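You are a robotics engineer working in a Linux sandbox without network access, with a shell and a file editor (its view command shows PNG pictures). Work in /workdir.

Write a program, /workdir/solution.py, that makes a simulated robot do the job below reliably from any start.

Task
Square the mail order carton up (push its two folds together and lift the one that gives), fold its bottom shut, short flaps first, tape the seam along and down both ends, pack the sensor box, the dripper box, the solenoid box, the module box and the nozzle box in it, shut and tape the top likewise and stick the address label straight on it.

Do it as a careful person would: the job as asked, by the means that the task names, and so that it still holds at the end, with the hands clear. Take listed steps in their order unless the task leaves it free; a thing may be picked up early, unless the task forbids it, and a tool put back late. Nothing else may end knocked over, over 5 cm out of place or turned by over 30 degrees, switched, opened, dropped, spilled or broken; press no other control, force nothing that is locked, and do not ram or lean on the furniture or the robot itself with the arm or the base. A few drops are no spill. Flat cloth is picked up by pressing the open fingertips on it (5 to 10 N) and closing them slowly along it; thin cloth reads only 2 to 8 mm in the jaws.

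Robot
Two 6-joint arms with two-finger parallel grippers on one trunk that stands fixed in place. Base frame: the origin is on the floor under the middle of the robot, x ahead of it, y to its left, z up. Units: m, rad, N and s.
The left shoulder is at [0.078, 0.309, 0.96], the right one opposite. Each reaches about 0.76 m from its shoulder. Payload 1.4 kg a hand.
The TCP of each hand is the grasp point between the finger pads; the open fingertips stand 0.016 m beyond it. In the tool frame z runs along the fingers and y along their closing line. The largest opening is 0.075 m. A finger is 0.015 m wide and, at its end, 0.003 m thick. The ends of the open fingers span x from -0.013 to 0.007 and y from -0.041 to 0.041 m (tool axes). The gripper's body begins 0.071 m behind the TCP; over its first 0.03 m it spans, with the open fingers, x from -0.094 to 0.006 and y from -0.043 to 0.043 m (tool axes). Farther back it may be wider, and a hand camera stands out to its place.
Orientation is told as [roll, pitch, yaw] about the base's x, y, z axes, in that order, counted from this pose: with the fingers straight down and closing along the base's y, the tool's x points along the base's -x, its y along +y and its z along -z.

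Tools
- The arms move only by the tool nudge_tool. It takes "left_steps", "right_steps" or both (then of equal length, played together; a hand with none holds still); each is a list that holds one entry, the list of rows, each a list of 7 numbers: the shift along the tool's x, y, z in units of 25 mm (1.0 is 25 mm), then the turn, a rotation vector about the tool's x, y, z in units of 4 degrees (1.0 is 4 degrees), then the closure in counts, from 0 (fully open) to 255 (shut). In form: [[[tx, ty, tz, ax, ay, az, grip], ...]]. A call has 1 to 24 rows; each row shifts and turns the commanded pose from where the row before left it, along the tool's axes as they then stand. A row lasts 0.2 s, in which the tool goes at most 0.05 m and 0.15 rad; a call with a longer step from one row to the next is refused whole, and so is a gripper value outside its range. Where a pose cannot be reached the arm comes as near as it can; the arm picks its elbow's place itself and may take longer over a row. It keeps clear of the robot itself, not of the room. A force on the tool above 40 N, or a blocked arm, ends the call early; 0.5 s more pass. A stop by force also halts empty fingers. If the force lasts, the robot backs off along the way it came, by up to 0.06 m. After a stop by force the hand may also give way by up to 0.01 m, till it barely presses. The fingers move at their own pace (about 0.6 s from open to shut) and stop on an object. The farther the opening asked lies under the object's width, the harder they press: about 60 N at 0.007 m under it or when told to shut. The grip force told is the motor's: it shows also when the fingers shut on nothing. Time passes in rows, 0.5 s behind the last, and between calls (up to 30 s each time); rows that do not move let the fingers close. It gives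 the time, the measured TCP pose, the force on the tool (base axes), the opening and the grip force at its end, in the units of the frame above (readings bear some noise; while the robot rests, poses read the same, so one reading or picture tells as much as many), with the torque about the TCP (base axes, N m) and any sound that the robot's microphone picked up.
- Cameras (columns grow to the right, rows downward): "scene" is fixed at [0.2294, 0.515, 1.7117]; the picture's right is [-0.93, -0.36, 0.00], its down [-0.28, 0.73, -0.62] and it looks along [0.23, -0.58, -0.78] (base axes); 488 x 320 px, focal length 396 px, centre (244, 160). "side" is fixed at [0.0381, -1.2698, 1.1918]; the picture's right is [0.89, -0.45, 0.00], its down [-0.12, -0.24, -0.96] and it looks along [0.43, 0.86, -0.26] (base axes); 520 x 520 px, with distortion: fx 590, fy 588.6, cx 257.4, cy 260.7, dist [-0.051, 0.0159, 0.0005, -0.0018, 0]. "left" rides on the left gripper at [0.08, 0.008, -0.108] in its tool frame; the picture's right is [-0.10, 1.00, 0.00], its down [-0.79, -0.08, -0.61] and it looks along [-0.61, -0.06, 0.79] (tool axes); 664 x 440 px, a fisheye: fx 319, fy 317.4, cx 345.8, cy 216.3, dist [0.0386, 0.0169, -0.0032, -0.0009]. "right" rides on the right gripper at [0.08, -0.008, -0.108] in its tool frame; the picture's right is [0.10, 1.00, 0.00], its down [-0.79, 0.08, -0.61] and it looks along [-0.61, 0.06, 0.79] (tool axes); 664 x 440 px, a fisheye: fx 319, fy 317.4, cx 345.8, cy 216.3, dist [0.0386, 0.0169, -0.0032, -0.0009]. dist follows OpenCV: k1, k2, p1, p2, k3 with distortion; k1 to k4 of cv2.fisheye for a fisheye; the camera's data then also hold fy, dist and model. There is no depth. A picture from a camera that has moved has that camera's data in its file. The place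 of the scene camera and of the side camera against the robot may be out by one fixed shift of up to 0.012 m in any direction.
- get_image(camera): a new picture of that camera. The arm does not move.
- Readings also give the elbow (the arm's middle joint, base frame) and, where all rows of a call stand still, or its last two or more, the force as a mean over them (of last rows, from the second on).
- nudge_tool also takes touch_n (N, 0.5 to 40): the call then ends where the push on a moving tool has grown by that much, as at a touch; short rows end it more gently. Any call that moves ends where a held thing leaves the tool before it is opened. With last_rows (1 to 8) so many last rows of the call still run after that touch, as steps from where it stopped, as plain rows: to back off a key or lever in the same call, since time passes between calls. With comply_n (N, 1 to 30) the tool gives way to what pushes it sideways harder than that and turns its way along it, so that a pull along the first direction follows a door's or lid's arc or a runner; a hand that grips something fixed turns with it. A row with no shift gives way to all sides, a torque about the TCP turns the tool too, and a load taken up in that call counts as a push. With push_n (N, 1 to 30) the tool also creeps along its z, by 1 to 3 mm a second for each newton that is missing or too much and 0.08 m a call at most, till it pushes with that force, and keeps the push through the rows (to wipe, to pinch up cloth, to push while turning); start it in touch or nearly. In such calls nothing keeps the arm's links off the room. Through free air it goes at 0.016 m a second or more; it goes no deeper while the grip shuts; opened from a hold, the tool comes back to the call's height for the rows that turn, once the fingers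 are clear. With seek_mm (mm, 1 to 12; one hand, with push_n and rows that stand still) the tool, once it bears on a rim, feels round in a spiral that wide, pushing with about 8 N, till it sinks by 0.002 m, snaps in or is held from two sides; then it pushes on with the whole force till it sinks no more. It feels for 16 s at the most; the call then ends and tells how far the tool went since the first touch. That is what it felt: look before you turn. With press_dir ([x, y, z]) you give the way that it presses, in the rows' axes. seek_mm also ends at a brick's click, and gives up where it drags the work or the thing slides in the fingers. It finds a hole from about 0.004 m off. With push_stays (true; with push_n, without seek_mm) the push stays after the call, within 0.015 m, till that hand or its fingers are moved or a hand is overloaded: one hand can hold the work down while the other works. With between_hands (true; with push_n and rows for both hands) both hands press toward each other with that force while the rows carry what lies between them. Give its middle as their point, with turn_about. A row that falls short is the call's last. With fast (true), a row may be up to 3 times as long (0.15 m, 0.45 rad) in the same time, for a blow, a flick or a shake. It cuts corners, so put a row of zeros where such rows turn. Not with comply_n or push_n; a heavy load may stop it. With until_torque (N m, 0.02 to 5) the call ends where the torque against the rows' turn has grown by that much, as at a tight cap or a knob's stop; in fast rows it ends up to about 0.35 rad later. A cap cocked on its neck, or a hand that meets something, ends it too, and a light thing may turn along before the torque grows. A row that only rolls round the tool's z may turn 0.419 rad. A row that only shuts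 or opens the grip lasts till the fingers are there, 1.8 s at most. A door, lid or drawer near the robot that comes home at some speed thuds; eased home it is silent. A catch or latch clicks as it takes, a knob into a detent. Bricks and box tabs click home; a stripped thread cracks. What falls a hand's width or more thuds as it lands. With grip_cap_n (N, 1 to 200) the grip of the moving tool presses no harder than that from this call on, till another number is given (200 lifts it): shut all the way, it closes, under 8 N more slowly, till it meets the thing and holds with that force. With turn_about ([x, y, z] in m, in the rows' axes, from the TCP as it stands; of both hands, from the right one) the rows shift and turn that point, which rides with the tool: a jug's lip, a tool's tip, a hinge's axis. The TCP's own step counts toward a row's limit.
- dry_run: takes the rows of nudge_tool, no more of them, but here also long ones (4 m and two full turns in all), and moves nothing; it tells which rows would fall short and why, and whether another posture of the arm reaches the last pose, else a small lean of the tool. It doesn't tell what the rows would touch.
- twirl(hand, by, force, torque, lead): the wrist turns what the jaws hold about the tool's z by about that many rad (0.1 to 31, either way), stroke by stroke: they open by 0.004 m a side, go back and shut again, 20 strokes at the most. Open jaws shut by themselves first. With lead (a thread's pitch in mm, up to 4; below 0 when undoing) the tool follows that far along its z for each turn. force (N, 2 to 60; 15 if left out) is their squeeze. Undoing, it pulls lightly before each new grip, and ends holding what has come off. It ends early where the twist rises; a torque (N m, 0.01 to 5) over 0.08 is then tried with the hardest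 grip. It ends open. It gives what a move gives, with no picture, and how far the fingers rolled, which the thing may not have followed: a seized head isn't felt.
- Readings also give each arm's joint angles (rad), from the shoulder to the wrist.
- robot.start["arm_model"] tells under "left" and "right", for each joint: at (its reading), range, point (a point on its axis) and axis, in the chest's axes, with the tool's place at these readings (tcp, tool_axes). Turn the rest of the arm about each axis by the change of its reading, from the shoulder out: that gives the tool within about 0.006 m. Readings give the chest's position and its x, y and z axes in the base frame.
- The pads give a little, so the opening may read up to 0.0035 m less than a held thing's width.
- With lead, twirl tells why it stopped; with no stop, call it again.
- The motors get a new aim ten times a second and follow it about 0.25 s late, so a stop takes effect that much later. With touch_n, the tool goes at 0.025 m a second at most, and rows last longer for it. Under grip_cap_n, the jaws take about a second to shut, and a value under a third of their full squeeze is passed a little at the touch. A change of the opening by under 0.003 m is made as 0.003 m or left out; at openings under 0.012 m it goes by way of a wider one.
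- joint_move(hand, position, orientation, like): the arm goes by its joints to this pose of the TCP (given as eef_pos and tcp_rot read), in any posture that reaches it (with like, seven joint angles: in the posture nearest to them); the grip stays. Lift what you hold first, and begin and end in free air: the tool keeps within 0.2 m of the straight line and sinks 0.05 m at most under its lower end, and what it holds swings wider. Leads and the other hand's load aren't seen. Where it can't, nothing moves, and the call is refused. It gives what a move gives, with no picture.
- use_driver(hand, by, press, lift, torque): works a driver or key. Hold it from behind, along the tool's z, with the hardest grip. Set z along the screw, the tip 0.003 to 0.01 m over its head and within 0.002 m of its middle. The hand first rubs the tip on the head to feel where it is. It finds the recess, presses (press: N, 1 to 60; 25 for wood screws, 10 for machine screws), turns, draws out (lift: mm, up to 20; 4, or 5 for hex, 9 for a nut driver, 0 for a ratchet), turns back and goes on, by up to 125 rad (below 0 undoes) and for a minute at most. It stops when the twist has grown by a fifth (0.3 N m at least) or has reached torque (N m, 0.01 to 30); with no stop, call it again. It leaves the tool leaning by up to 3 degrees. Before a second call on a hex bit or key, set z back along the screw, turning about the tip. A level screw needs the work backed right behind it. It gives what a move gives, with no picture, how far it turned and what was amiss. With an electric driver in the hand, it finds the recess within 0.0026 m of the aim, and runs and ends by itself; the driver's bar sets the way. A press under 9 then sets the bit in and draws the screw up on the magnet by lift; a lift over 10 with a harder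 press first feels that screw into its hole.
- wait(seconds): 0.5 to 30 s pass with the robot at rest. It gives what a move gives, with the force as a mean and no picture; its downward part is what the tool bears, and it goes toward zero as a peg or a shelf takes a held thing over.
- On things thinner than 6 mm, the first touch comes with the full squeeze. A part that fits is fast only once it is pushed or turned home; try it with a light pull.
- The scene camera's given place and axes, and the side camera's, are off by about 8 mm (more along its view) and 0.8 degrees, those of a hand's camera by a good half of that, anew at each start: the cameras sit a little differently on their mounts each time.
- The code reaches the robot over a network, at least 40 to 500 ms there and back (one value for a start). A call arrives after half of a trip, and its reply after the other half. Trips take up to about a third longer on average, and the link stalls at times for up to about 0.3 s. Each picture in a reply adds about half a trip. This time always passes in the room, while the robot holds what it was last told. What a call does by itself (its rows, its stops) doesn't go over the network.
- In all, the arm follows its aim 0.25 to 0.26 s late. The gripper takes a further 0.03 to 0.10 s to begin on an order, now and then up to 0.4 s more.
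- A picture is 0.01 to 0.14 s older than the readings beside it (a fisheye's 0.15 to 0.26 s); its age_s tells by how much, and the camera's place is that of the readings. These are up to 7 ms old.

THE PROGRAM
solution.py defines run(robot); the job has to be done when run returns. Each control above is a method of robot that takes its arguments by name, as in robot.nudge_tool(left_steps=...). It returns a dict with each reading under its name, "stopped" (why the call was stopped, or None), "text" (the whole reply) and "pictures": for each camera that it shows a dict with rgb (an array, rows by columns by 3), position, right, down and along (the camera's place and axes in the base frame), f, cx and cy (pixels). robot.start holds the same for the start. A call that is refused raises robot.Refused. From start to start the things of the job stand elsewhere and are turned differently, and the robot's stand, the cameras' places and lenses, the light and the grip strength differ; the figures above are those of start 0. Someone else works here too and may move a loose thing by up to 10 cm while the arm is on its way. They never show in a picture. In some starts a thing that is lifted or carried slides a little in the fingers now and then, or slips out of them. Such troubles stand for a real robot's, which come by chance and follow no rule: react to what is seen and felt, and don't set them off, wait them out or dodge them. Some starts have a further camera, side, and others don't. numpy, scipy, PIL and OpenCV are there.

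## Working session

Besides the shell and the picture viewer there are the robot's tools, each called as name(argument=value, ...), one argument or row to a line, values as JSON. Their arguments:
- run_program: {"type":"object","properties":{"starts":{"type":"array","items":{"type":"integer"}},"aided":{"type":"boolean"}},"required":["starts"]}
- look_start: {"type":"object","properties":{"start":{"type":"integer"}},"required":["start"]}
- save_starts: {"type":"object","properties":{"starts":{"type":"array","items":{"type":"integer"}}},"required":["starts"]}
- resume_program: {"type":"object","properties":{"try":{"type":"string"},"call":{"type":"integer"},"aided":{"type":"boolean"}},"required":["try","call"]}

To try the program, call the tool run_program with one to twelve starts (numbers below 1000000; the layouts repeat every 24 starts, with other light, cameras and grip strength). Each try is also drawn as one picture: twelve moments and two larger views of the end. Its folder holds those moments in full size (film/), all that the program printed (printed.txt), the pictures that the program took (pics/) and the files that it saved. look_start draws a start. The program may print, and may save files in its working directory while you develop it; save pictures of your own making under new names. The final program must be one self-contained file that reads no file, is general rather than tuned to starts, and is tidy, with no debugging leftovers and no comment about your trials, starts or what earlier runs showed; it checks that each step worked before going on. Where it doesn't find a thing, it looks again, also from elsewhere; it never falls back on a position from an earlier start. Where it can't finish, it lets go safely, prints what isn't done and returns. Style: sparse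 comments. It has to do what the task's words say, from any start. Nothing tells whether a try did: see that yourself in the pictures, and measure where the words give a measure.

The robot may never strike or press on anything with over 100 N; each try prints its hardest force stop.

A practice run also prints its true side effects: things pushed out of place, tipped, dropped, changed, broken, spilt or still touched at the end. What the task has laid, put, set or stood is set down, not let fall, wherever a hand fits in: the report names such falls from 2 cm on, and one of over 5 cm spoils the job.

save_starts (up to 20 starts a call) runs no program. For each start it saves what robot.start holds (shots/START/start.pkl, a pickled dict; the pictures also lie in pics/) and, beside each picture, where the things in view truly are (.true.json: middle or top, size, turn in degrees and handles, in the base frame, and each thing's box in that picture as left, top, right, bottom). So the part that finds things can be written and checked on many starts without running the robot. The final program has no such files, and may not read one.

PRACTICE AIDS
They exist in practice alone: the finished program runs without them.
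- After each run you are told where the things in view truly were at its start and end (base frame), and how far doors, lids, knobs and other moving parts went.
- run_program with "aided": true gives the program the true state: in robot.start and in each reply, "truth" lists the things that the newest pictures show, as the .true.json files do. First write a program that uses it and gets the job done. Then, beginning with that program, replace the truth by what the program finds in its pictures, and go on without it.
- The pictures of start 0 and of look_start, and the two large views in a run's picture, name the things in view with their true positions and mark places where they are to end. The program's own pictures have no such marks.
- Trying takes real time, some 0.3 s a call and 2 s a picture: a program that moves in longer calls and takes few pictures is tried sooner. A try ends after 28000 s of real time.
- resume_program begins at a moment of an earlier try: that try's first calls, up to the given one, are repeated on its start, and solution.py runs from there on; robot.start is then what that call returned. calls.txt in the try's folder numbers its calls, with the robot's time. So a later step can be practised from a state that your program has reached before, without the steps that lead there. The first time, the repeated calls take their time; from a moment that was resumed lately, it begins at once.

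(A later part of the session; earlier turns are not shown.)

```bash
cd /workdir; sed -n 1,520p src/job.py
```

```text
# ---------------------------------------------------------------- the job
GUN_BALLS = np.array([[0.04 + 0.03 * math.cos(a), 0.007 + 0.03 * math.sin(a), 0, 0.03] for a in np.arange(6) * math.pi / 3]
                     + [[0.138, -0.044, z, 0.018] for z in (-0.012, 0.012)] + [[0.105, -0.03, 0, 0.026]]
                     + [[x, -0.017, 0, 0.017] for x in (-0.14, -0.11, -0.08, -0.05, -0.02)])
ROLLER, ROLLER_R = np.array([0.143, -0.051, 0]), 0.011
FLOOR = TABLE + 2 * CARD
# where the boxes go: from the carton's middle away from the left arm and to the left, and on which other box
SLOTS = {"module": (0.084, 0.031, None), "nozzle": (0.017, 0.031, None), "sensor": (0.071, -0.031, None),
         "dripper": (0.073, -0.031, "sensor"), "solenoid": (0.08, 0.031, "module")}
# where the carton stands for each part of the job: x, y and the heading of its seam
SHORT_FLAPS, TAPING, TIPPING, PACKING = (0.46, -0.14, -60 * D2R), (0.46, -0.14, -35 * D2R), (0.47, -0.1, 0), (0.425, -0.06, -45 * D2R)


def standing(place):
    """An open carton that stands upright at a place."""
    M = pose([*place[:2], TABLE + CARD / 2 + HIGH_LONG], rz(place[2] - math.pi / 2) @ ry(-math.pi / 2))
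    return Carton(M @ pose([0, 0, -WIDE / 2 - CARD / 2]), math.pi / 2, [[math.pi / 2] * 4, [0] * 4])


def floor_frame(carton):
    """Frame on the floor of the open carton, x along it and away from the left arm."""
    M = carton.middle
    return pose([*M[:2, 3], FLOOR], rz(wrap(math.atan2(M[1, 1], M[0, 1]) + 0.7, math.pi) - 0.7))


def end_walls(F):
    return [(F @ pose([end * (LONG / 2 + 0.1), 0, 0]), np.array([0.1, 0.1, up])) for end, up in ((-1, 0.215), (1, 0.183))]


def over_slot(F, T):
    """Where the tool last stops on its way down to these poses in the carton."""
    along, _, high = np.moveaxis((inv(F) @ T)[..., :3, 3], -1, 0)
    return pose(np.multiply.outer(0.25 * (0.055 - along), F[:3, 0]) + np.multiply.outer(np.maximum(0.025, 0.063 - high), EZ)) @ T


def arc(length, turn):
    return pose((length * np.sinc(turn / 2 / math.pi))[:, None] * rz(turn / 2)[..., 0], rz(turn))


def gun_grasp(tilt, flip):
    return pose(GUN_GRIP, frame(ry(-np.asarray(tilt, float)) @ -EZ, y=flip * EY))


GUN_GRIP, GUN_TILTS = np.array([-0.07, -0.017, 0]), np.arange(0, 61, 10) * D2R
GUN_GRASPS, TAPING_GRASP = gun_grasp(GUN_TILTS, 1), gun_grasp(0.1, -1)


class Job(Eyes, Aided):
    def __init__(self, link):
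        super().__init__(link)
        self.home = self.gun_spot = self.grasp = None
        self.taped, self.cleared, self.gun_home, self.labelled, self.unsure = 0, False, False, False, False
        self.long_flaps_shut = False

    def flat_plan(self):
        """How far to push the flat carton sideways, then ahead and round, so that both hands can work on it."""
        M = self.carton.middle
        yaw = math.atan2(M[1, 0], M[0, 0])
        side, ahead, turn = grid(np.arange(-24, 10, 2) / 100, np.arange(25) / 100, np.arange(-50, 31, 4) * D2R + 2 * D2R)
        moves = pose(np.outer(side, EY)) @ arc(ahead, turn)
        front = M @ moves @ inv(M) @ self.carton.T
        x, y = front[:, 0, 3], front[:, 1, 3]
        off = (np.maximum(0.535 + 0.5 * np.maximum(y + 0.25, 0) - x, 0) + np.maximum(x - 0.57, 0) + np.maximum(-0.28 - y, 0)
               + np.maximum(y + 0.19, 0) + 0.15 * np.maximum(np.abs(yaw + turn + 0.15) - 0.1, 0))
        cost = 10 * off + np.abs(side) + np.abs(ahead) + 0.12 * (side != 0) + 0.12 * (ahead != 0) + 9 * (0.11 * np.abs(turn) > np.abs(ahead) + 1e-6)
        best = np.argsort(cost)[:400]
        rim = grid((-1, 0, 1), np.linspace(-1, 1, 7), (0,)).T * [HIGH_LONG + FLAP, (LONG + WIDE) / 2, 0] + [0, 0, 0.02]
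        ends = M @ moves[best]
        room = box_distance(rim @ np.swapaxes(ends[:, :3, :3], 1, 2) + ends[:, None, :3, 3], self.fixed(("table", *SLOTS))).min(-1)
        k = best[np.argmin(cost[best] + 20 * np.maximum(0.025 - room, 0))]
        return side[k], ahead[k], turn[k]

    def push_flat(self, contacts, normal, moves):
        """Pushes the flat carton by fingertips at points of its rim through moves, all given in its middle's frame."""
        c, M = self.carton, self.carton.middle
        frames = M @ np.concatenate([moves[:1], moves[:1], moves, moves[-1:]])
        back, up = np.r_[0.03, 0.02, [0] * len(moves), 0.02], np.r_[0.04, [0.003] * (len(moves) + 1), 0.03]
        states = [c.but(T=F @ inv(M) @ c.T) for F in frames]
        ways, partner = {}, None
        for arm, point in contacts.items():
            tips = [np.r_[apply(F, point - b * normal)[:2], TABLE + u] for F, b, u in zip(frames, back, up)]
            normals = unit(frames[:, :3, :3] @ normal - 2 * EZ)
            ways[arm] = self.tip_way(arm, tips, normals, states, range(12), partner, "pushing the flat carton")
            partner = arm.solve(ways[arm])[0]
        self.reach_both({arm: way[0] for arm, way in ways.items()}, 0)
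        self.confirm(*ways)
        self.follow({arm: way[1] for arm, way in ways.items()}, 0.06)
        self.refine(*ways, within=0.002)
        self.follow({arm: way[2:] for arm, way in ways.items()}, 0.06)
        self.carton = states[-1]
        self.see_carton()

    def place_flat(self, side, ahead, turn):
        print('flat', self.carton.T[:2, 3], side, ahead, turn / D2R)  #dev
        if side:
            normal, stroke = np.sign(side) * EY, np.linspace(0, min(abs(side), 0.1), 3)
            self.push_flat({self.arms[int(side > 0)]: -normal * (LONG + WIDE + CARD) / 2}, normal, pose(np.outer(stroke, normal)))
        else:
            t = np.linspace(0, 1, 4)
            self.push_flat({arm: 0.14 * arm.side * EY - (HIGH_LONG + FLAP) * EX for arm in self.arms}, EX, arc(ahead * t, turn * t))

    def square(self):
        L, R, c = self.left, self.right, self.carton
        C, yaw = c.T, math.atan2(c.T[1, 0], c.T[0, 0])
        table, *rest = self.fixed()
        rim = np.array([-HIGH_LONG - FLAP, -0.025, CARD / 2])
        tips = apply(C, rim + [[-0.035, 0, 0.05], [-0.02, 0, 0.016], [0.010, 0, 0]])
        heading, lean, roll = grid(np.arange(-60, 21, 10), np.arange(35, 66, 5), np.arange(-120, 121, 15)) * D2R
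        A = aimed(yaw + heading, lean, roll)
        options = tip_pose(tips, A[:, None])
        opened = [box for a in (40, 90, 125) for box in c.but(shear=a * D2R).boxes(without=(0, 4, 8, 9, 10, 11))]
        pin = options[self.choose(L, options, rest, [table] + opened, 0, False, what="holding the lower layer",
                                  cost=np.abs(A[:, 2, 0]) + 0.3 * np.abs(heading) + np.abs(lean - 0.95))]

        def on_wall(angle, radius, off):
            a = angle * D2R
            return apply(C, [-0.03, -LONG / 2 - radius * math.cos(a) - off * math.sin(a),
                             CARD / 2 + radius * math.sin(a) - off * math.cos(a)])

        tips = [on_wall(2, 0.19, -0.05), on_wall(2, 0.188, 0.006), on_wall(2, 0.166, 0.008), on_wall(12, 0.164, 0.008),
                on_wall(25, 0.163, 0.009), on_wall(40, 0.158, 0.009), on_wall(55, 0.148, 0.007)]
        tips += [on_wall(a, 0.13, CARD) for a in (70, 85, 100, 113, 124, 138, 115, 95, 80)]
        heading, lean, roll = grid(np.arange(30, 101, 5), np.arange(30, 66, 5), np.arange(-120, 121, 15)) * D2R
        options = tip_pose(tips, aimed(yaw + heading, lean, roll)[:, None])
        hull = aimed(heading, lean, roll) @ FINGER_HULL.T
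        ramp = np.arctan2(hull[:, 2], -hull[:, 1]).max(-1)
        k = self.choose(R, options, rest, [table], 0, L.solve(pin[-1])[0], 2 * ramp, "lifting the fold")
        arc = options[k]
        print('ramp', ramp[k] / D2R, heading[k] / D2R, lean[k] / D2R, roll[k] / D2R)  #dev
        self.reach_both({L: pin[0], R: arc[0]}, 0)
        self.confirm(L, R)
        self.follow({L: pin[1], R: arc[1]}, 0.06)
        self.refine(L, R)
        self.follow({L: pin[2]}, 0.03)
        L.push = -16.0 * EZ
        self.settle(L)
        inward = unit(pin[2, :3, 3] - arc[2, :3, 3])
        for k, push, lift in ((1, 0, -3), (2, 4, -3), (3, 8, 1.5), (4, 6, 1.5), (5, 4, 1), (6, 2, 0)):
            R.push = push * inward + lift * EZ
            self.follow({R: arc[k]}, 0.04, hold=0)
        R.push = None
        self.follow({R: arc[7:-3]}, 0.08)
        self.link.wait(seconds=8)
        self.follow({R: arc[-3:]}, 0.08, hold=0)
        L.push = None
        self.follow({L: pin[::-1], R: pose(-0.05 * C[:3, 1]) @ arc[-1]}, 0.08)
        self.carton = c.but(shear=math.pi / 2)
        self.see_carton()

    def pinch(self, arm, force):
        arm.holds = "carton"
        self.jaws({arm: 0}, grip_cap_n=force)

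    def tumble(self, end, yaw, target):
        """Frames of the lying carton's middle as this end is raised and it comes to stand at a new place."""
        c = self.carton
        M = c.middle
        now = math.atan2(*((1 - 2 * end) * M[1::-1, 0]))
        start = pose(M[:3, 3], rz(now))
        corners = np.vstack([apply(inv(start) @ P, h * grid(*[(-1, 1)] * 3).T) for P, h in c.boxes()])
        frames, angles = [], np.array([0, 3, 15, 30, 45, 62, 78, 90, 90])
        for t, angle, lift in zip((0, 0.1, 0.4, 0.7, 0.9, 1, 1, 1, 1), angles, (0, 0.025, 0.02, 0.018, 0.018, 0.018, 0.018, 0.02, 0)):
            A = rz(now + wrap(yaw - now) * min(t, angle / 70)) @ ry(angle * D2R)
            frames.append(pose([*(M[:2, 3] * (1 - t) + np.array(target) * t), TABLE + lift - (corners @ A[2]).min()], A))
        return np.array(frames)

    def stand_up(self, end, yaw, target):
        L, c = self.left, self.carton
        frames = self.tumble(end, yaw, target)
        plates = c.plates()[0]
        k = 4 + 4 * end + np.argmax(plates[:4, 2, 3])
        flap = inv(frames[0]) @ plates[k]
        heading, side, along = grid(np.arange(-65, 66, 5) * D2R, (1, -1), (-0.02, 0, 0.02))
        G = pose(np.c_[0 * along + flap[0, 3] - FLAP / 2 + 0.02, along, 0 * along + flap[2, 3]],
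                 frame(rz(heading)[..., 0], y=side[:, None] * EZ))
        ways = frames @ G[:, None]
        ways = np.concatenate([ways[:, :1] @ pose([0, 0, -0.06]), ways], 1)
        fits = self.rate(L, ways[:, :2], c.boxes(), gap=0.04, partner=False) > 0.3
        way = ways[self.choose(L, ways, self.fixed(), gap=0.03, partner=False, cost=20.0 * ~fits + 10 * np.abs(along), what="standing the carton up")]
        self.clear_of(L, way)
        self.reach(L, way[0], 0.06)
        self.refine(L, within=0.004)
        self.confirm(L)
        self.follow({L: way[1]}, 0.06)
        self.pinch(L, 30)
        L.load = (0.1, apply(inv(way[1]), frames[0, :3, 3]))
        self.follow({L: way[2:9]}, 0.1)
        L.load = None
        self.follow({L: way[9]}, 0.03)
        self.jaws({L: 0.05}, grip_cap_n=200)
        L.release()
        self.follow({L: pose(0.05 * EZ) @ L.goal @ pose([0, 0, -0.02])}, 0.06)
        c.moved(frames[-1] @ inv(frames[0]))
        self.see_carton()

    def tip_way(self, arm, tips, normals, states, touched, partner, what):
        """Poses of the shut fingertips that push along the normals at these points, as the carton goes through states."""
        heading, lean, roll = grid(np.arange(-75, 76, 15), np.arange(0, 81, 10), np.arange(-105, 106, 15)) * D2R
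        A = aimed(arm.heading(tips[0]) + heading, lean, roll)
        table, *rest = self.fixed()
        return self.thread(arm, tip_pose(np.array(tips)[:, None], A), [rest + s.boxes(without=touched) for s in states],
                           [[table] + [s.boxes()[k] for k in touched] for s in states], 0, partner, 1 - normals @ A[:, :, 2].T, what)

    def flap_way(self, arm, wall, states, offs, partner, along):
        end = self.carton.upper
        k = 4 + 4 * end + wall
        normals = np.array([s.plates()[0][k, :3, 2] for s in states])
        tips = [s.on_flap(end, wall, 0.07, along, off) for s, off in zip(states, offs)]
        return self.tip_way(arm, tips, normals, states, (k,), partner, "folding a flap"), normals

    def by_side(self, walls):
        return dict(zip(self.arms, sorted(walls, key=lambda i: -self.carton.plates()[0][i, 1, 3])))

    def crease_way(self, wall, holder=None):
        """The hand and its poses that pinch an upright flap and turn it about its crease as far as there is room."""
        c, end = self.carton, self.carton.upper
        k, out = 4 + 4 * end + wall, (2 * end - 1) * EX
        along, lean, flip = grid(np.arange(-0.09, 0.091, 0.018) * (0.65 if wall % 2 else 1), np.arange(-70, 71, 10) * D2R, (1, -1))
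        grasps = pose((FLAP / 2 - 0.014) * out + np.outer(along, EY), frame(rz(lean) @ -out, y=flip[:, None] * EZ))
        angles = np.r_[c.flaps[end, wall], np.arange(15, 76, 10) * D2R]
        angles = angles[(angles == angles[0]) | (angles > angles[0] + 5 * D2R)]
        frames = np.array([c.folded(end, (wall,), a).plates()[0][k] for a in angles])
        ways = np.concatenate([frames[:1] @ pose(0.045 * out), frames]) @ grasps[:, None]
        avoid = self.fixed() + c.boxes(without=(k,))
        best = -np.inf, None
        for arm in self.arms if holder is None else [self.other(holder)]:
            q, margin = arm.solve(ways)
            room = np.c_[self.clearance(arm, q[:, :2], self.everything(), gap=0.05, partner=holder is not None),
                         self.clearance(arm, q[:, 2:], avoid, gap=0.0, partner=holder is not None)]
            score = np.minimum.accumulate(np.minimum(np.minimum(margin / 0.15, room / 0.012), 1), 1)[:, 1:]
            worth = 2 * score - 2 * (score < 0.3) + angles / ((25 if wall % 2 else 12) * D2R) - (3 * np.abs(along) + 0.2 * np.abs(lean))[:, None]
            i, j = np.unravel_index(np.argmax(worth - 9 * (angles < 40 * D2R)), worth.shape)
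            if worth[i, j] > best[0]:
                best = worth[i, j], score[i, j], arm, ways[i, :j + 2], angles[:j + 1]
        return best[1:]

    def break_crease(self, wall, holder=None):
        """Pinches a flap and bends it inward, pressing down so that the carton stays put."""
        score, arm, way, angles = self.crease_way(wall, holder)
        print('crease', wall, arm.hand, score.round(2), angles[-1] / D2R)  #dev
        if score < -0.2:
            raise Failed("no hand can bend a flap")
        if holder is None:
            self.clear_of(arm, way)
        self.reach(arm, way[0], 0.05)
        self.refine(arm, within=0.004)
        if holder is None:
            self.confirm(arm)
        self.follow({arm: way[1]}, 0.08)
        self.pinch(arm, 200)
        arm.push = -6.0 * EZ
        self.follow({arm: way[2:]}, 0.07)
        self.link.wait(seconds=5)
        arm.push = None
        rest = 0.68 * (angles[-1] - 12 * D2R)
        k = np.searchsorted(angles, rest)
        last = between(way[k], way[k + 1], (rest - angles[k - 1]) / (angles[k] - angles[k - 1]))
        self.follow({arm: [*way[:k:-1], last]}, 0.1)
        self.jaws({arm: 0.03})
        arm.release()
        self.follow({arm: last @ inv(way[1]) @ way[0]}, 0.1)
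        self.carton.flaps[self.carton.upper, wall] = rest
        if holder is None:
            self.see_carton()

    def press_flaps(self, walls, lasts, force, aside=0.0):
        """Presses two facing flaps in together, the left one first in lasts; gives the hands' ways back."""
        c, end, walls = self.carton, self.carton.upper, self.by_side(walls)
        first = c.flaps[end, list(walls.values())].min()
        steps = np.linspace(first, max(lasts), max(2, round((max(lasts) - first) / (18 * D2R)) + 1))
        angles = np.minimum(np.r_[first, steps][:, None], lasts)
        states = [c.folded(end, walls.values(), a) for a in angles]
        ways, normals, partner = {}, {}, None
        for arm, wall in walls.items():
            along = -aside * (arm is self.right) * np.sign(c.plates()[0][wall, 0, 1])
            ways[arm], normals[arm] = self.flap_way(arm, wall, states, np.r_[0.025, 0 * steps], partner, along)
            partner = arm.solve(ways[arm])[0]
        self.reach_both({arm: way[0] for arm, way in ways.items()}, 0)
        self.refine(*self.arms, within=0.003)
        self.confirm(*self.arms)
        for k in range(1, len(angles)):
            for arm in self.arms:
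                arm.push = normals[arm][k] * force * min(k / 3, 1)
            self.follow({arm: ways[arm][k] for arm in self.arms}, 0.07, hold=0)
        self.link.wait(seconds=6)
        self.carton = states[-1]
        self.aid_note('held')  #dev
        return {arm: ways[arm][angles[:, i] > 0.45 * lasts[i]][::-1] for i, arm in enumerate(self.arms)}

    def let_go(self, ways):
        for arm in ways:
            arm.push = None
        self.follow({arm: [*way, pose(0.03 * EZ) @ way[-1]] for arm, way in ways.items()}, 0.1)

    def shut_short_flaps(self):
        """Bends the bottom's short flaps in so far that they stay level."""
        self.let_go(self.press_flaps((1, 3), np.full(2, 132 * D2R), 5))
        self.carton.flaps[0, [1, 3]] = 85 * D2R
        self.see_carton()

    def latch_short_flaps(self):
        """Bends the top's near short flap in till it stays level, and holds the one over the boxes down till a long flap catches it."""
        L, R = self.arms
        ways = self.press_flaps((1, 3), np.array([135, 86]) * D2R, 5, 0.02)
        self.let_go({L: ways[L]})
        self.carton.flaps[1, self.by_side((1, 3))[L]] = 85 * D2R
        self.see_carton(L)
        self.break_crease(self.by_side((0, 2))[L], R)
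        self.let_go({R: ways[R]})
        self.see_carton()

    def shut_long_flaps(self):
        self.let_go(self.press_flaps((0, 2), np.full(2, 88 * D2R), 6.5))
        self.carton.flaps[self.carton.upper] = np.array([53, 88, 53, 88]) * D2R
        self.long_flaps_shut = True
        self.see_carton()

    def reach_both(self, goals, gap=None):
        """Brings both hands to their poses, first the one whose place isn't taken by the other."""
        order = sorted(goals, key=lambda arm: -self.clearance(arm, arm.solve(goals[arm])[0], ()))
        self.clear_of(order[0], goals[order[0]][None])
        for arm in order:
            self.reach(arm, goals[arm], gap)

    def foot_frame(self):
        """Frame on the table under the standing carton's middle, x along the seam and away from the robot."""
        S = self.seam_frame()
        return pose([*S[:2, 3], TABLE], S[:3, :3] @ rz(math.pi))

    def wall_way(self, arm, frames, high, offs, what):
        """Tool poses that keep both open fingertips on the long wall at the arm's side, as the carton goes through frames."""
        inward, about, lean = grid((1, -1), np.arange(-40, 41, 10) * D2R, np.arange(15, 76, 5) * D2R)
        normal = -arm.side * EY
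        A = frame(normal * np.cos(lean)[:, None] - ry(about)[..., 2] * np.sin(lean)[:, None], x=inward[:, None] * normal)
        tips = high * EZ - np.outer(WIDE / 2 + CARD + np.array(offs), normal)
        local = tip_pose(tips, A[:, None])
        shape = self.carton.but(T=inv(self.foot_frame()) @ self.carton.T)
        hull = np.vstack([PALM, FINGER[2:]])
        room = (box_distance(hull[:, :3] @ np.swapaxes(A, 1, 2) + local[:, np.argmin(offs), None, :3, 3], shape.boxes()) - hull[:, 3]).min(-1)
        cost = 20.0 * (room < 0.006) + 0.5 * np.abs(about) + 0.3 * lean
        options = frames @ local
        k = self.choose(arm, options, self.fixed(), (), 0.075, False, cost, what)
        print('wall', arm.hand, inward[k], about[k] / D2R, lean[k] / D2R, room[k])  #dev
        return options[k]

    def herd(self, target):
        """Slides the standing carton to a place (x, y, yaw) between the fingertips of both hands."""
        start, goal = self.foot_frame(), pose([*target[:2], TABLE], rz(target[2]))
        frames = np.array([between(start, goal, t) for t in (0, 0, 0, 0.33, 0.67, 1, 1)])
        ways = {arm: self.wall_way(arm, frames, 0.11, (0.04, 0.01, 0, 0, 0, 0, 0.03), "sliding the carton") for arm in self.arms}
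        self.reach_both({arm: way[0] for arm, way in ways.items()}, 0.075)
        self.confirm(*self.arms)
        self.follow({arm: way[1] for arm, way in ways.items()}, 0.08)
        self.refine(*self.arms, within=0.003)
        for k in range(2, 6):
            for arm in self.arms:
                arm.push = -2.5 * arm.side * frames[k, :3, 1]
            self.follow({arm: way[k] for arm, way in ways.items()}, 0.05, hold=0)
        for arm in self.arms:
            arm.push = None
        self.follow({arm: way[6] for arm, way in ways.items()}, 0.06)
        self.carton.moved(goal @ inv(start))
        self.see_carton()

    def lay_down(self):
        """Tips the standing carton over onto the right hand, which stops its foot and then lets it down."""
        L, R, c, F = self.left, self.right, self.carton, self.foot_frame()
        foot = F @ pose([0, -WIDE / 2 - CARD, 0])
        tilts = foot @ pose(np.zeros(3), rx(np.array([0, 0, 0, 11, 24, 36, 48]) * D2R))
        tips = [apply(T, [0, WIDE + 2 * CARD + off, high]) for T, off, high in
                zip(tilts, (0.04, 0.01, 0, 0, 0, 0, 0), (0.14, 0.14, 0.14, 0.145, 0.15, 0.152, 0.154))]
        states = [c.but(T=T @ inv(foot) @ c.T) for T in tilts]
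        push = self.tip_way(L, tips, -tilts[:, :3, 1], states, range(12), None, "tipping the carton")
        tips = apply(foot, [[0, -y, z] for y, z in ((0.04, 0.04), (0.005, 0.016), (0.05, 0.016), (0.12, 0.014), (0.2, 0.01), (0.23, 0.02))])
        heading, lean, roll = grid(np.arange(-50, 11, 5), np.arange(40, 71, 5), np.arange(-120, 121, 15)) * D2R
        A = aimed(heading + math.pi / 2, lean, roll)
        hull = A @ FINGER_HULL.T
        ramp = np.arctan2(hull[:, 2], -hull[:, 1]).max(-1)
        table, *rest = self.fixed()
        stop = self.thread(R, tip_pose(tips[:, None], F[:3, :3] @ A), [rest] * 6, [[table]] * 6, 0, None, 3 * ramp, "letting the carton down")
        hull = F[:3, :3].T @ stop[:, :3, :3] @ FINGER_HULL.T; print('ramp', np.arctan2(hull[:, 2], -hull[:, 1]).max(-1) / D2R)  #dev
        self.reach_both({L: push[0], R: stop[0]}, 0)
        self.confirm(L, R)
        self.follow({L: push[1], R: stop[1]}, 0.06)
        self.refine(L, R, within=0.003)
        self.follow({L: push[2:5]}, 0.05)
        self.follow({R: stop[2]}, 0.06)
        self.follow({L: push[5:]}, 0.04)
        self.follow({R: stop[3]}, 0.06)
        self.follow({R: stop[4:]}, 0.05)
        c.moved(foot @ pose(np.zeros(3), rx(math.pi / 2)) @ inv(foot))
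        self.see_carton()

    def gun_ways(self, gun, grasp):
        T = gun @ grasp
        return np.stack([pose(0.02 * EZ) @ T @ pose([0, 0, -0.05]), T, pose(0.04 * EZ) @ T], -3)

    def rate_gun(self, guns, cost):
        """For each of the grasps, the best of these poses of the gun to take it at or leave it at, and its worth."""
        ways = self.gun_ways(guns[:, None], GUN_GRASPS).reshape(-1, 3, 4, 4)
        table, *rest = self.fixed(("gun",))
        score = self.rate(self.right, ways, rest + self.carton.boxes(), [table], 0.07, False, 3000).reshape(len(guns), -1)
        worth = 2 * score - cost[:, None] - 10 * (score < 0)
        return guns[worth.argmax(0)], worth.max(0)

    def gun_picks(self):
        """Where the hand can't stand square to the gun, it takes it askew."""
        twist, side = grid(np.arange(-24, 25, 8) * D2R, np.arange(-14, 15, 7) * D2R)
        turned = pose(GUN_GRIP + np.outer(0.04 * np.abs(side), EZ), rz(twist) @ rx(side)) @ pose(-GUN_GRIP)
        return self.rate_gun(self.things["gun"][0] @ turned, 2.5 * np.abs(twist) + 5 * np.abs(side))

    def take_gun(self, gun, grasp):
        R = self.right
        self.reach(R, self.gun_ways(gun, grasp)[0], 0.07)
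        self.refine(R, within=0.003)
        way = self.glance(R, "gun") @ self.gun_ways(gun, grasp)
        self.follow({R: way[:2]}, 0.06)
        self.refine(R, within=0.003)
        self.jaws({R: 0}, grip_cap_n=200)
        print('gun gap', R.gap)  #dev
        if R.gap < 0.01:
            raise Failed("the fingers have missed the tape gun")
        self.grasp, R.holds = grasp, "gun"
        R.load = (0.45, apply(inv(grasp), [0, 0.01, 0.01]))
        R.held = np.c_[apply(inv(grasp), GUN_BALLS[:, :3]), GUN_BALLS[:, 3]]
        self.follow({R: way[2]}, 0.06)
        self.aid_note('gun held', R)  #dev

    def put_gun(self, gun):
        R = self.right
        way = self.gun_ways(gun, self.grasp)
        self.reach(R, way[2])
        self.refine(R, within=0.003)
        self.follow({R: way[1]}, 0.04)
        R.release()
        self.things["gun"] = gun, self.things["gun"][1]
        self.settle(R)
        self.jaws({R: 0.07})
        self.follow({R: way[0]}, 0.08)
        self.seek("gun", self.shoot(R, "scene"))

    def move_gun(self, spots, cost):
        """Takes the gun to the best of these places."""
        picks, picked = self.gun_picks()
        puts, put = self.rate_gun(spots, cost)
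        k = np.argmax(picked + put - 0.3 * np.abs(GUN_TILTS - 0.6))
        print('move gun', puts[k][:2, 3], logr(puts[k][:3, :3])[2] / D2R, 'tilt', GUN_TILTS[k] / D2R, 'askew', logr((inv(self.things['gun'][0]) @ picks[k])[:3, :3]) / D2R, picked[k], put[k])  #dev
        if min(picked[k], put[k]) < -8:
            raise Failed("the right arm has no posture for moving the tape gun")
        self.take_gun(picks[k], GUN_GRASPS[k])
        self.gun_spot = puts[k]
        self.put_gun(self.gun_spot)

    def gun_is_ready(self):
        ways = self.gun_ways(self.things["gun"][0], TAPING_GRASP)
        return self.gun_spot is not None and self.right.solve(ways)[1].min() > 0.03

    def stage_gun(self):
        """Lays the gun where the right hand can take it the way round that taping needs."""
        if self.gun_spot is None:
            self.home = self.things["gun"][0]
        x, y, yaw = grid(np.arange(0.34, 0.6, 0.02), np.arange(-0.8, -0.56, 0.02), np.arange(0, 101, 10) * D2R)
        spots = pose(np.c_[x, y, 0 * x + GUN_HIGH], rz(yaw))
        balls = GUN_BALLS[:, :3] @ np.swapaxes(spots[:, :3, :3], 1, 2) + spots[:, None, :3, 3]
        room = (box_distance(balls, self.everything(("gun", "table"))) - GUN_BALLS[:, 3]).min(-1)
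        keep = (room > 0.04) & np.all(balls[:, :9, :2].min(1) > [self.edge + 0.09, self.rims[0] + 0.04], 1)
        score = self.rate(self.right, self.gun_ways(spots, TAPING_GRASP), self.everything(("gun", "table")), (), 0.07, False)
        cost = 2 * (1 - np.maximum(score, -1)) + 3 * (score < 0.4) + 10 * np.maximum(0.08 - room, 0)
        cost += 8 * np.maximum(balls[..., 1].max(1) + 0.65, 0) + 8 * np.maximum(self.edge + 0.01 - balls[..., 0].min(1), 0)
        if not keep.any():
            raise Failed("there is no free spot for the tape gun")
        self.move_gun(spots[keep], cost[keep])

    def return_gun(self):
        x, y, twist = grid(np.arange(-2, 3) * 0.012, np.arange(-2, 3) * 0.012, np.arange(-18, 19, 6) * D2R)
        self.move_gun(self.home @ planar(np.c_[x, y, twist]), 30 * np.hypot(x, y) + 2 * np.abs(twist))
        self.gun_home = bool(np.all(np.array(apart(self.things["gun"][0], self.home)) < [0.04, 24 * D2R]))
        self.park(self.right)

    def seam_frame(self):
        """Frame on the middle of the shut flaps: x along the seam toward the left, z up."""
        M = self.carton.middle
        yaw = wrap(math.atan2(M[1, 1], M[0, 1]) - 2.1, math.pi) + 2.1
        return pose([*M[:2, 3], M[2, 3] + HIGH_LONG + CARD / 2], rz(yaw))

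    def rolling(self, S, along, up, tilt):
        """The tool's pose with the gun's roller at this place in the seam's frame."""
        c, s = math.cos(tilt * D2R), math.sin(tilt * D2R)
        A = np.array([[s, -c, 0], [0, 0, 1], [-c, -s, 0]])
        return S @ pose(np.array([along, 0, up]) - A @ ROLLER, A) @ self.grasp

    def press_top(self, options, gap, partner, cost, check=False):
        """Sets the left hand down on the shut flaps, at the best of these poses that leaves the right arm room."""
        L, c = self.left, self.carton
        ways = pose(np.outer([0.075, 0.03, 0], EZ)) @ options[:, None]
        shut = c.folded(c.upper, (0, 2), math.pi / 2)
        score = self.rate(L, ways, self.fixed(), shut.boxes(), gap, False, cost=cost)
        best = np.argsort(cost - score)[:300]
        q = L.solve(options[best])[0]
        room = np.min([self.clearance(L, q, (), (), gap, p) for p in partner], 0)
        k = np.argmax(np.minimum(score[best], room / 0.025) - cost[best])
        print('hold', score[best[k]].round(2), room[k].round(3), q[k])  #dev
        if min(score[best[k]], room[k] / 0.015) < -0.2:
            raise Failed("the left hand can't hold the flaps")
        way = ways[best[k]]
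        self.reach(L, way[0], gap)
        self.refine(L, within=0.003)
        if check:
            self.confirm(L)
        L.push = -8 * EZ
        self.follow({L: way[1]}, 0.06, hold=0)
        L.push = -20 * EZ
        self.follow({L: way[2]}, 0.04, hold=2)
        self.carton = shut

    def brace(self, partner):
        """Holds the shut carton down by the left half of its top, clear of these postures of the right arm."""
        S = self.seam_frame()
```

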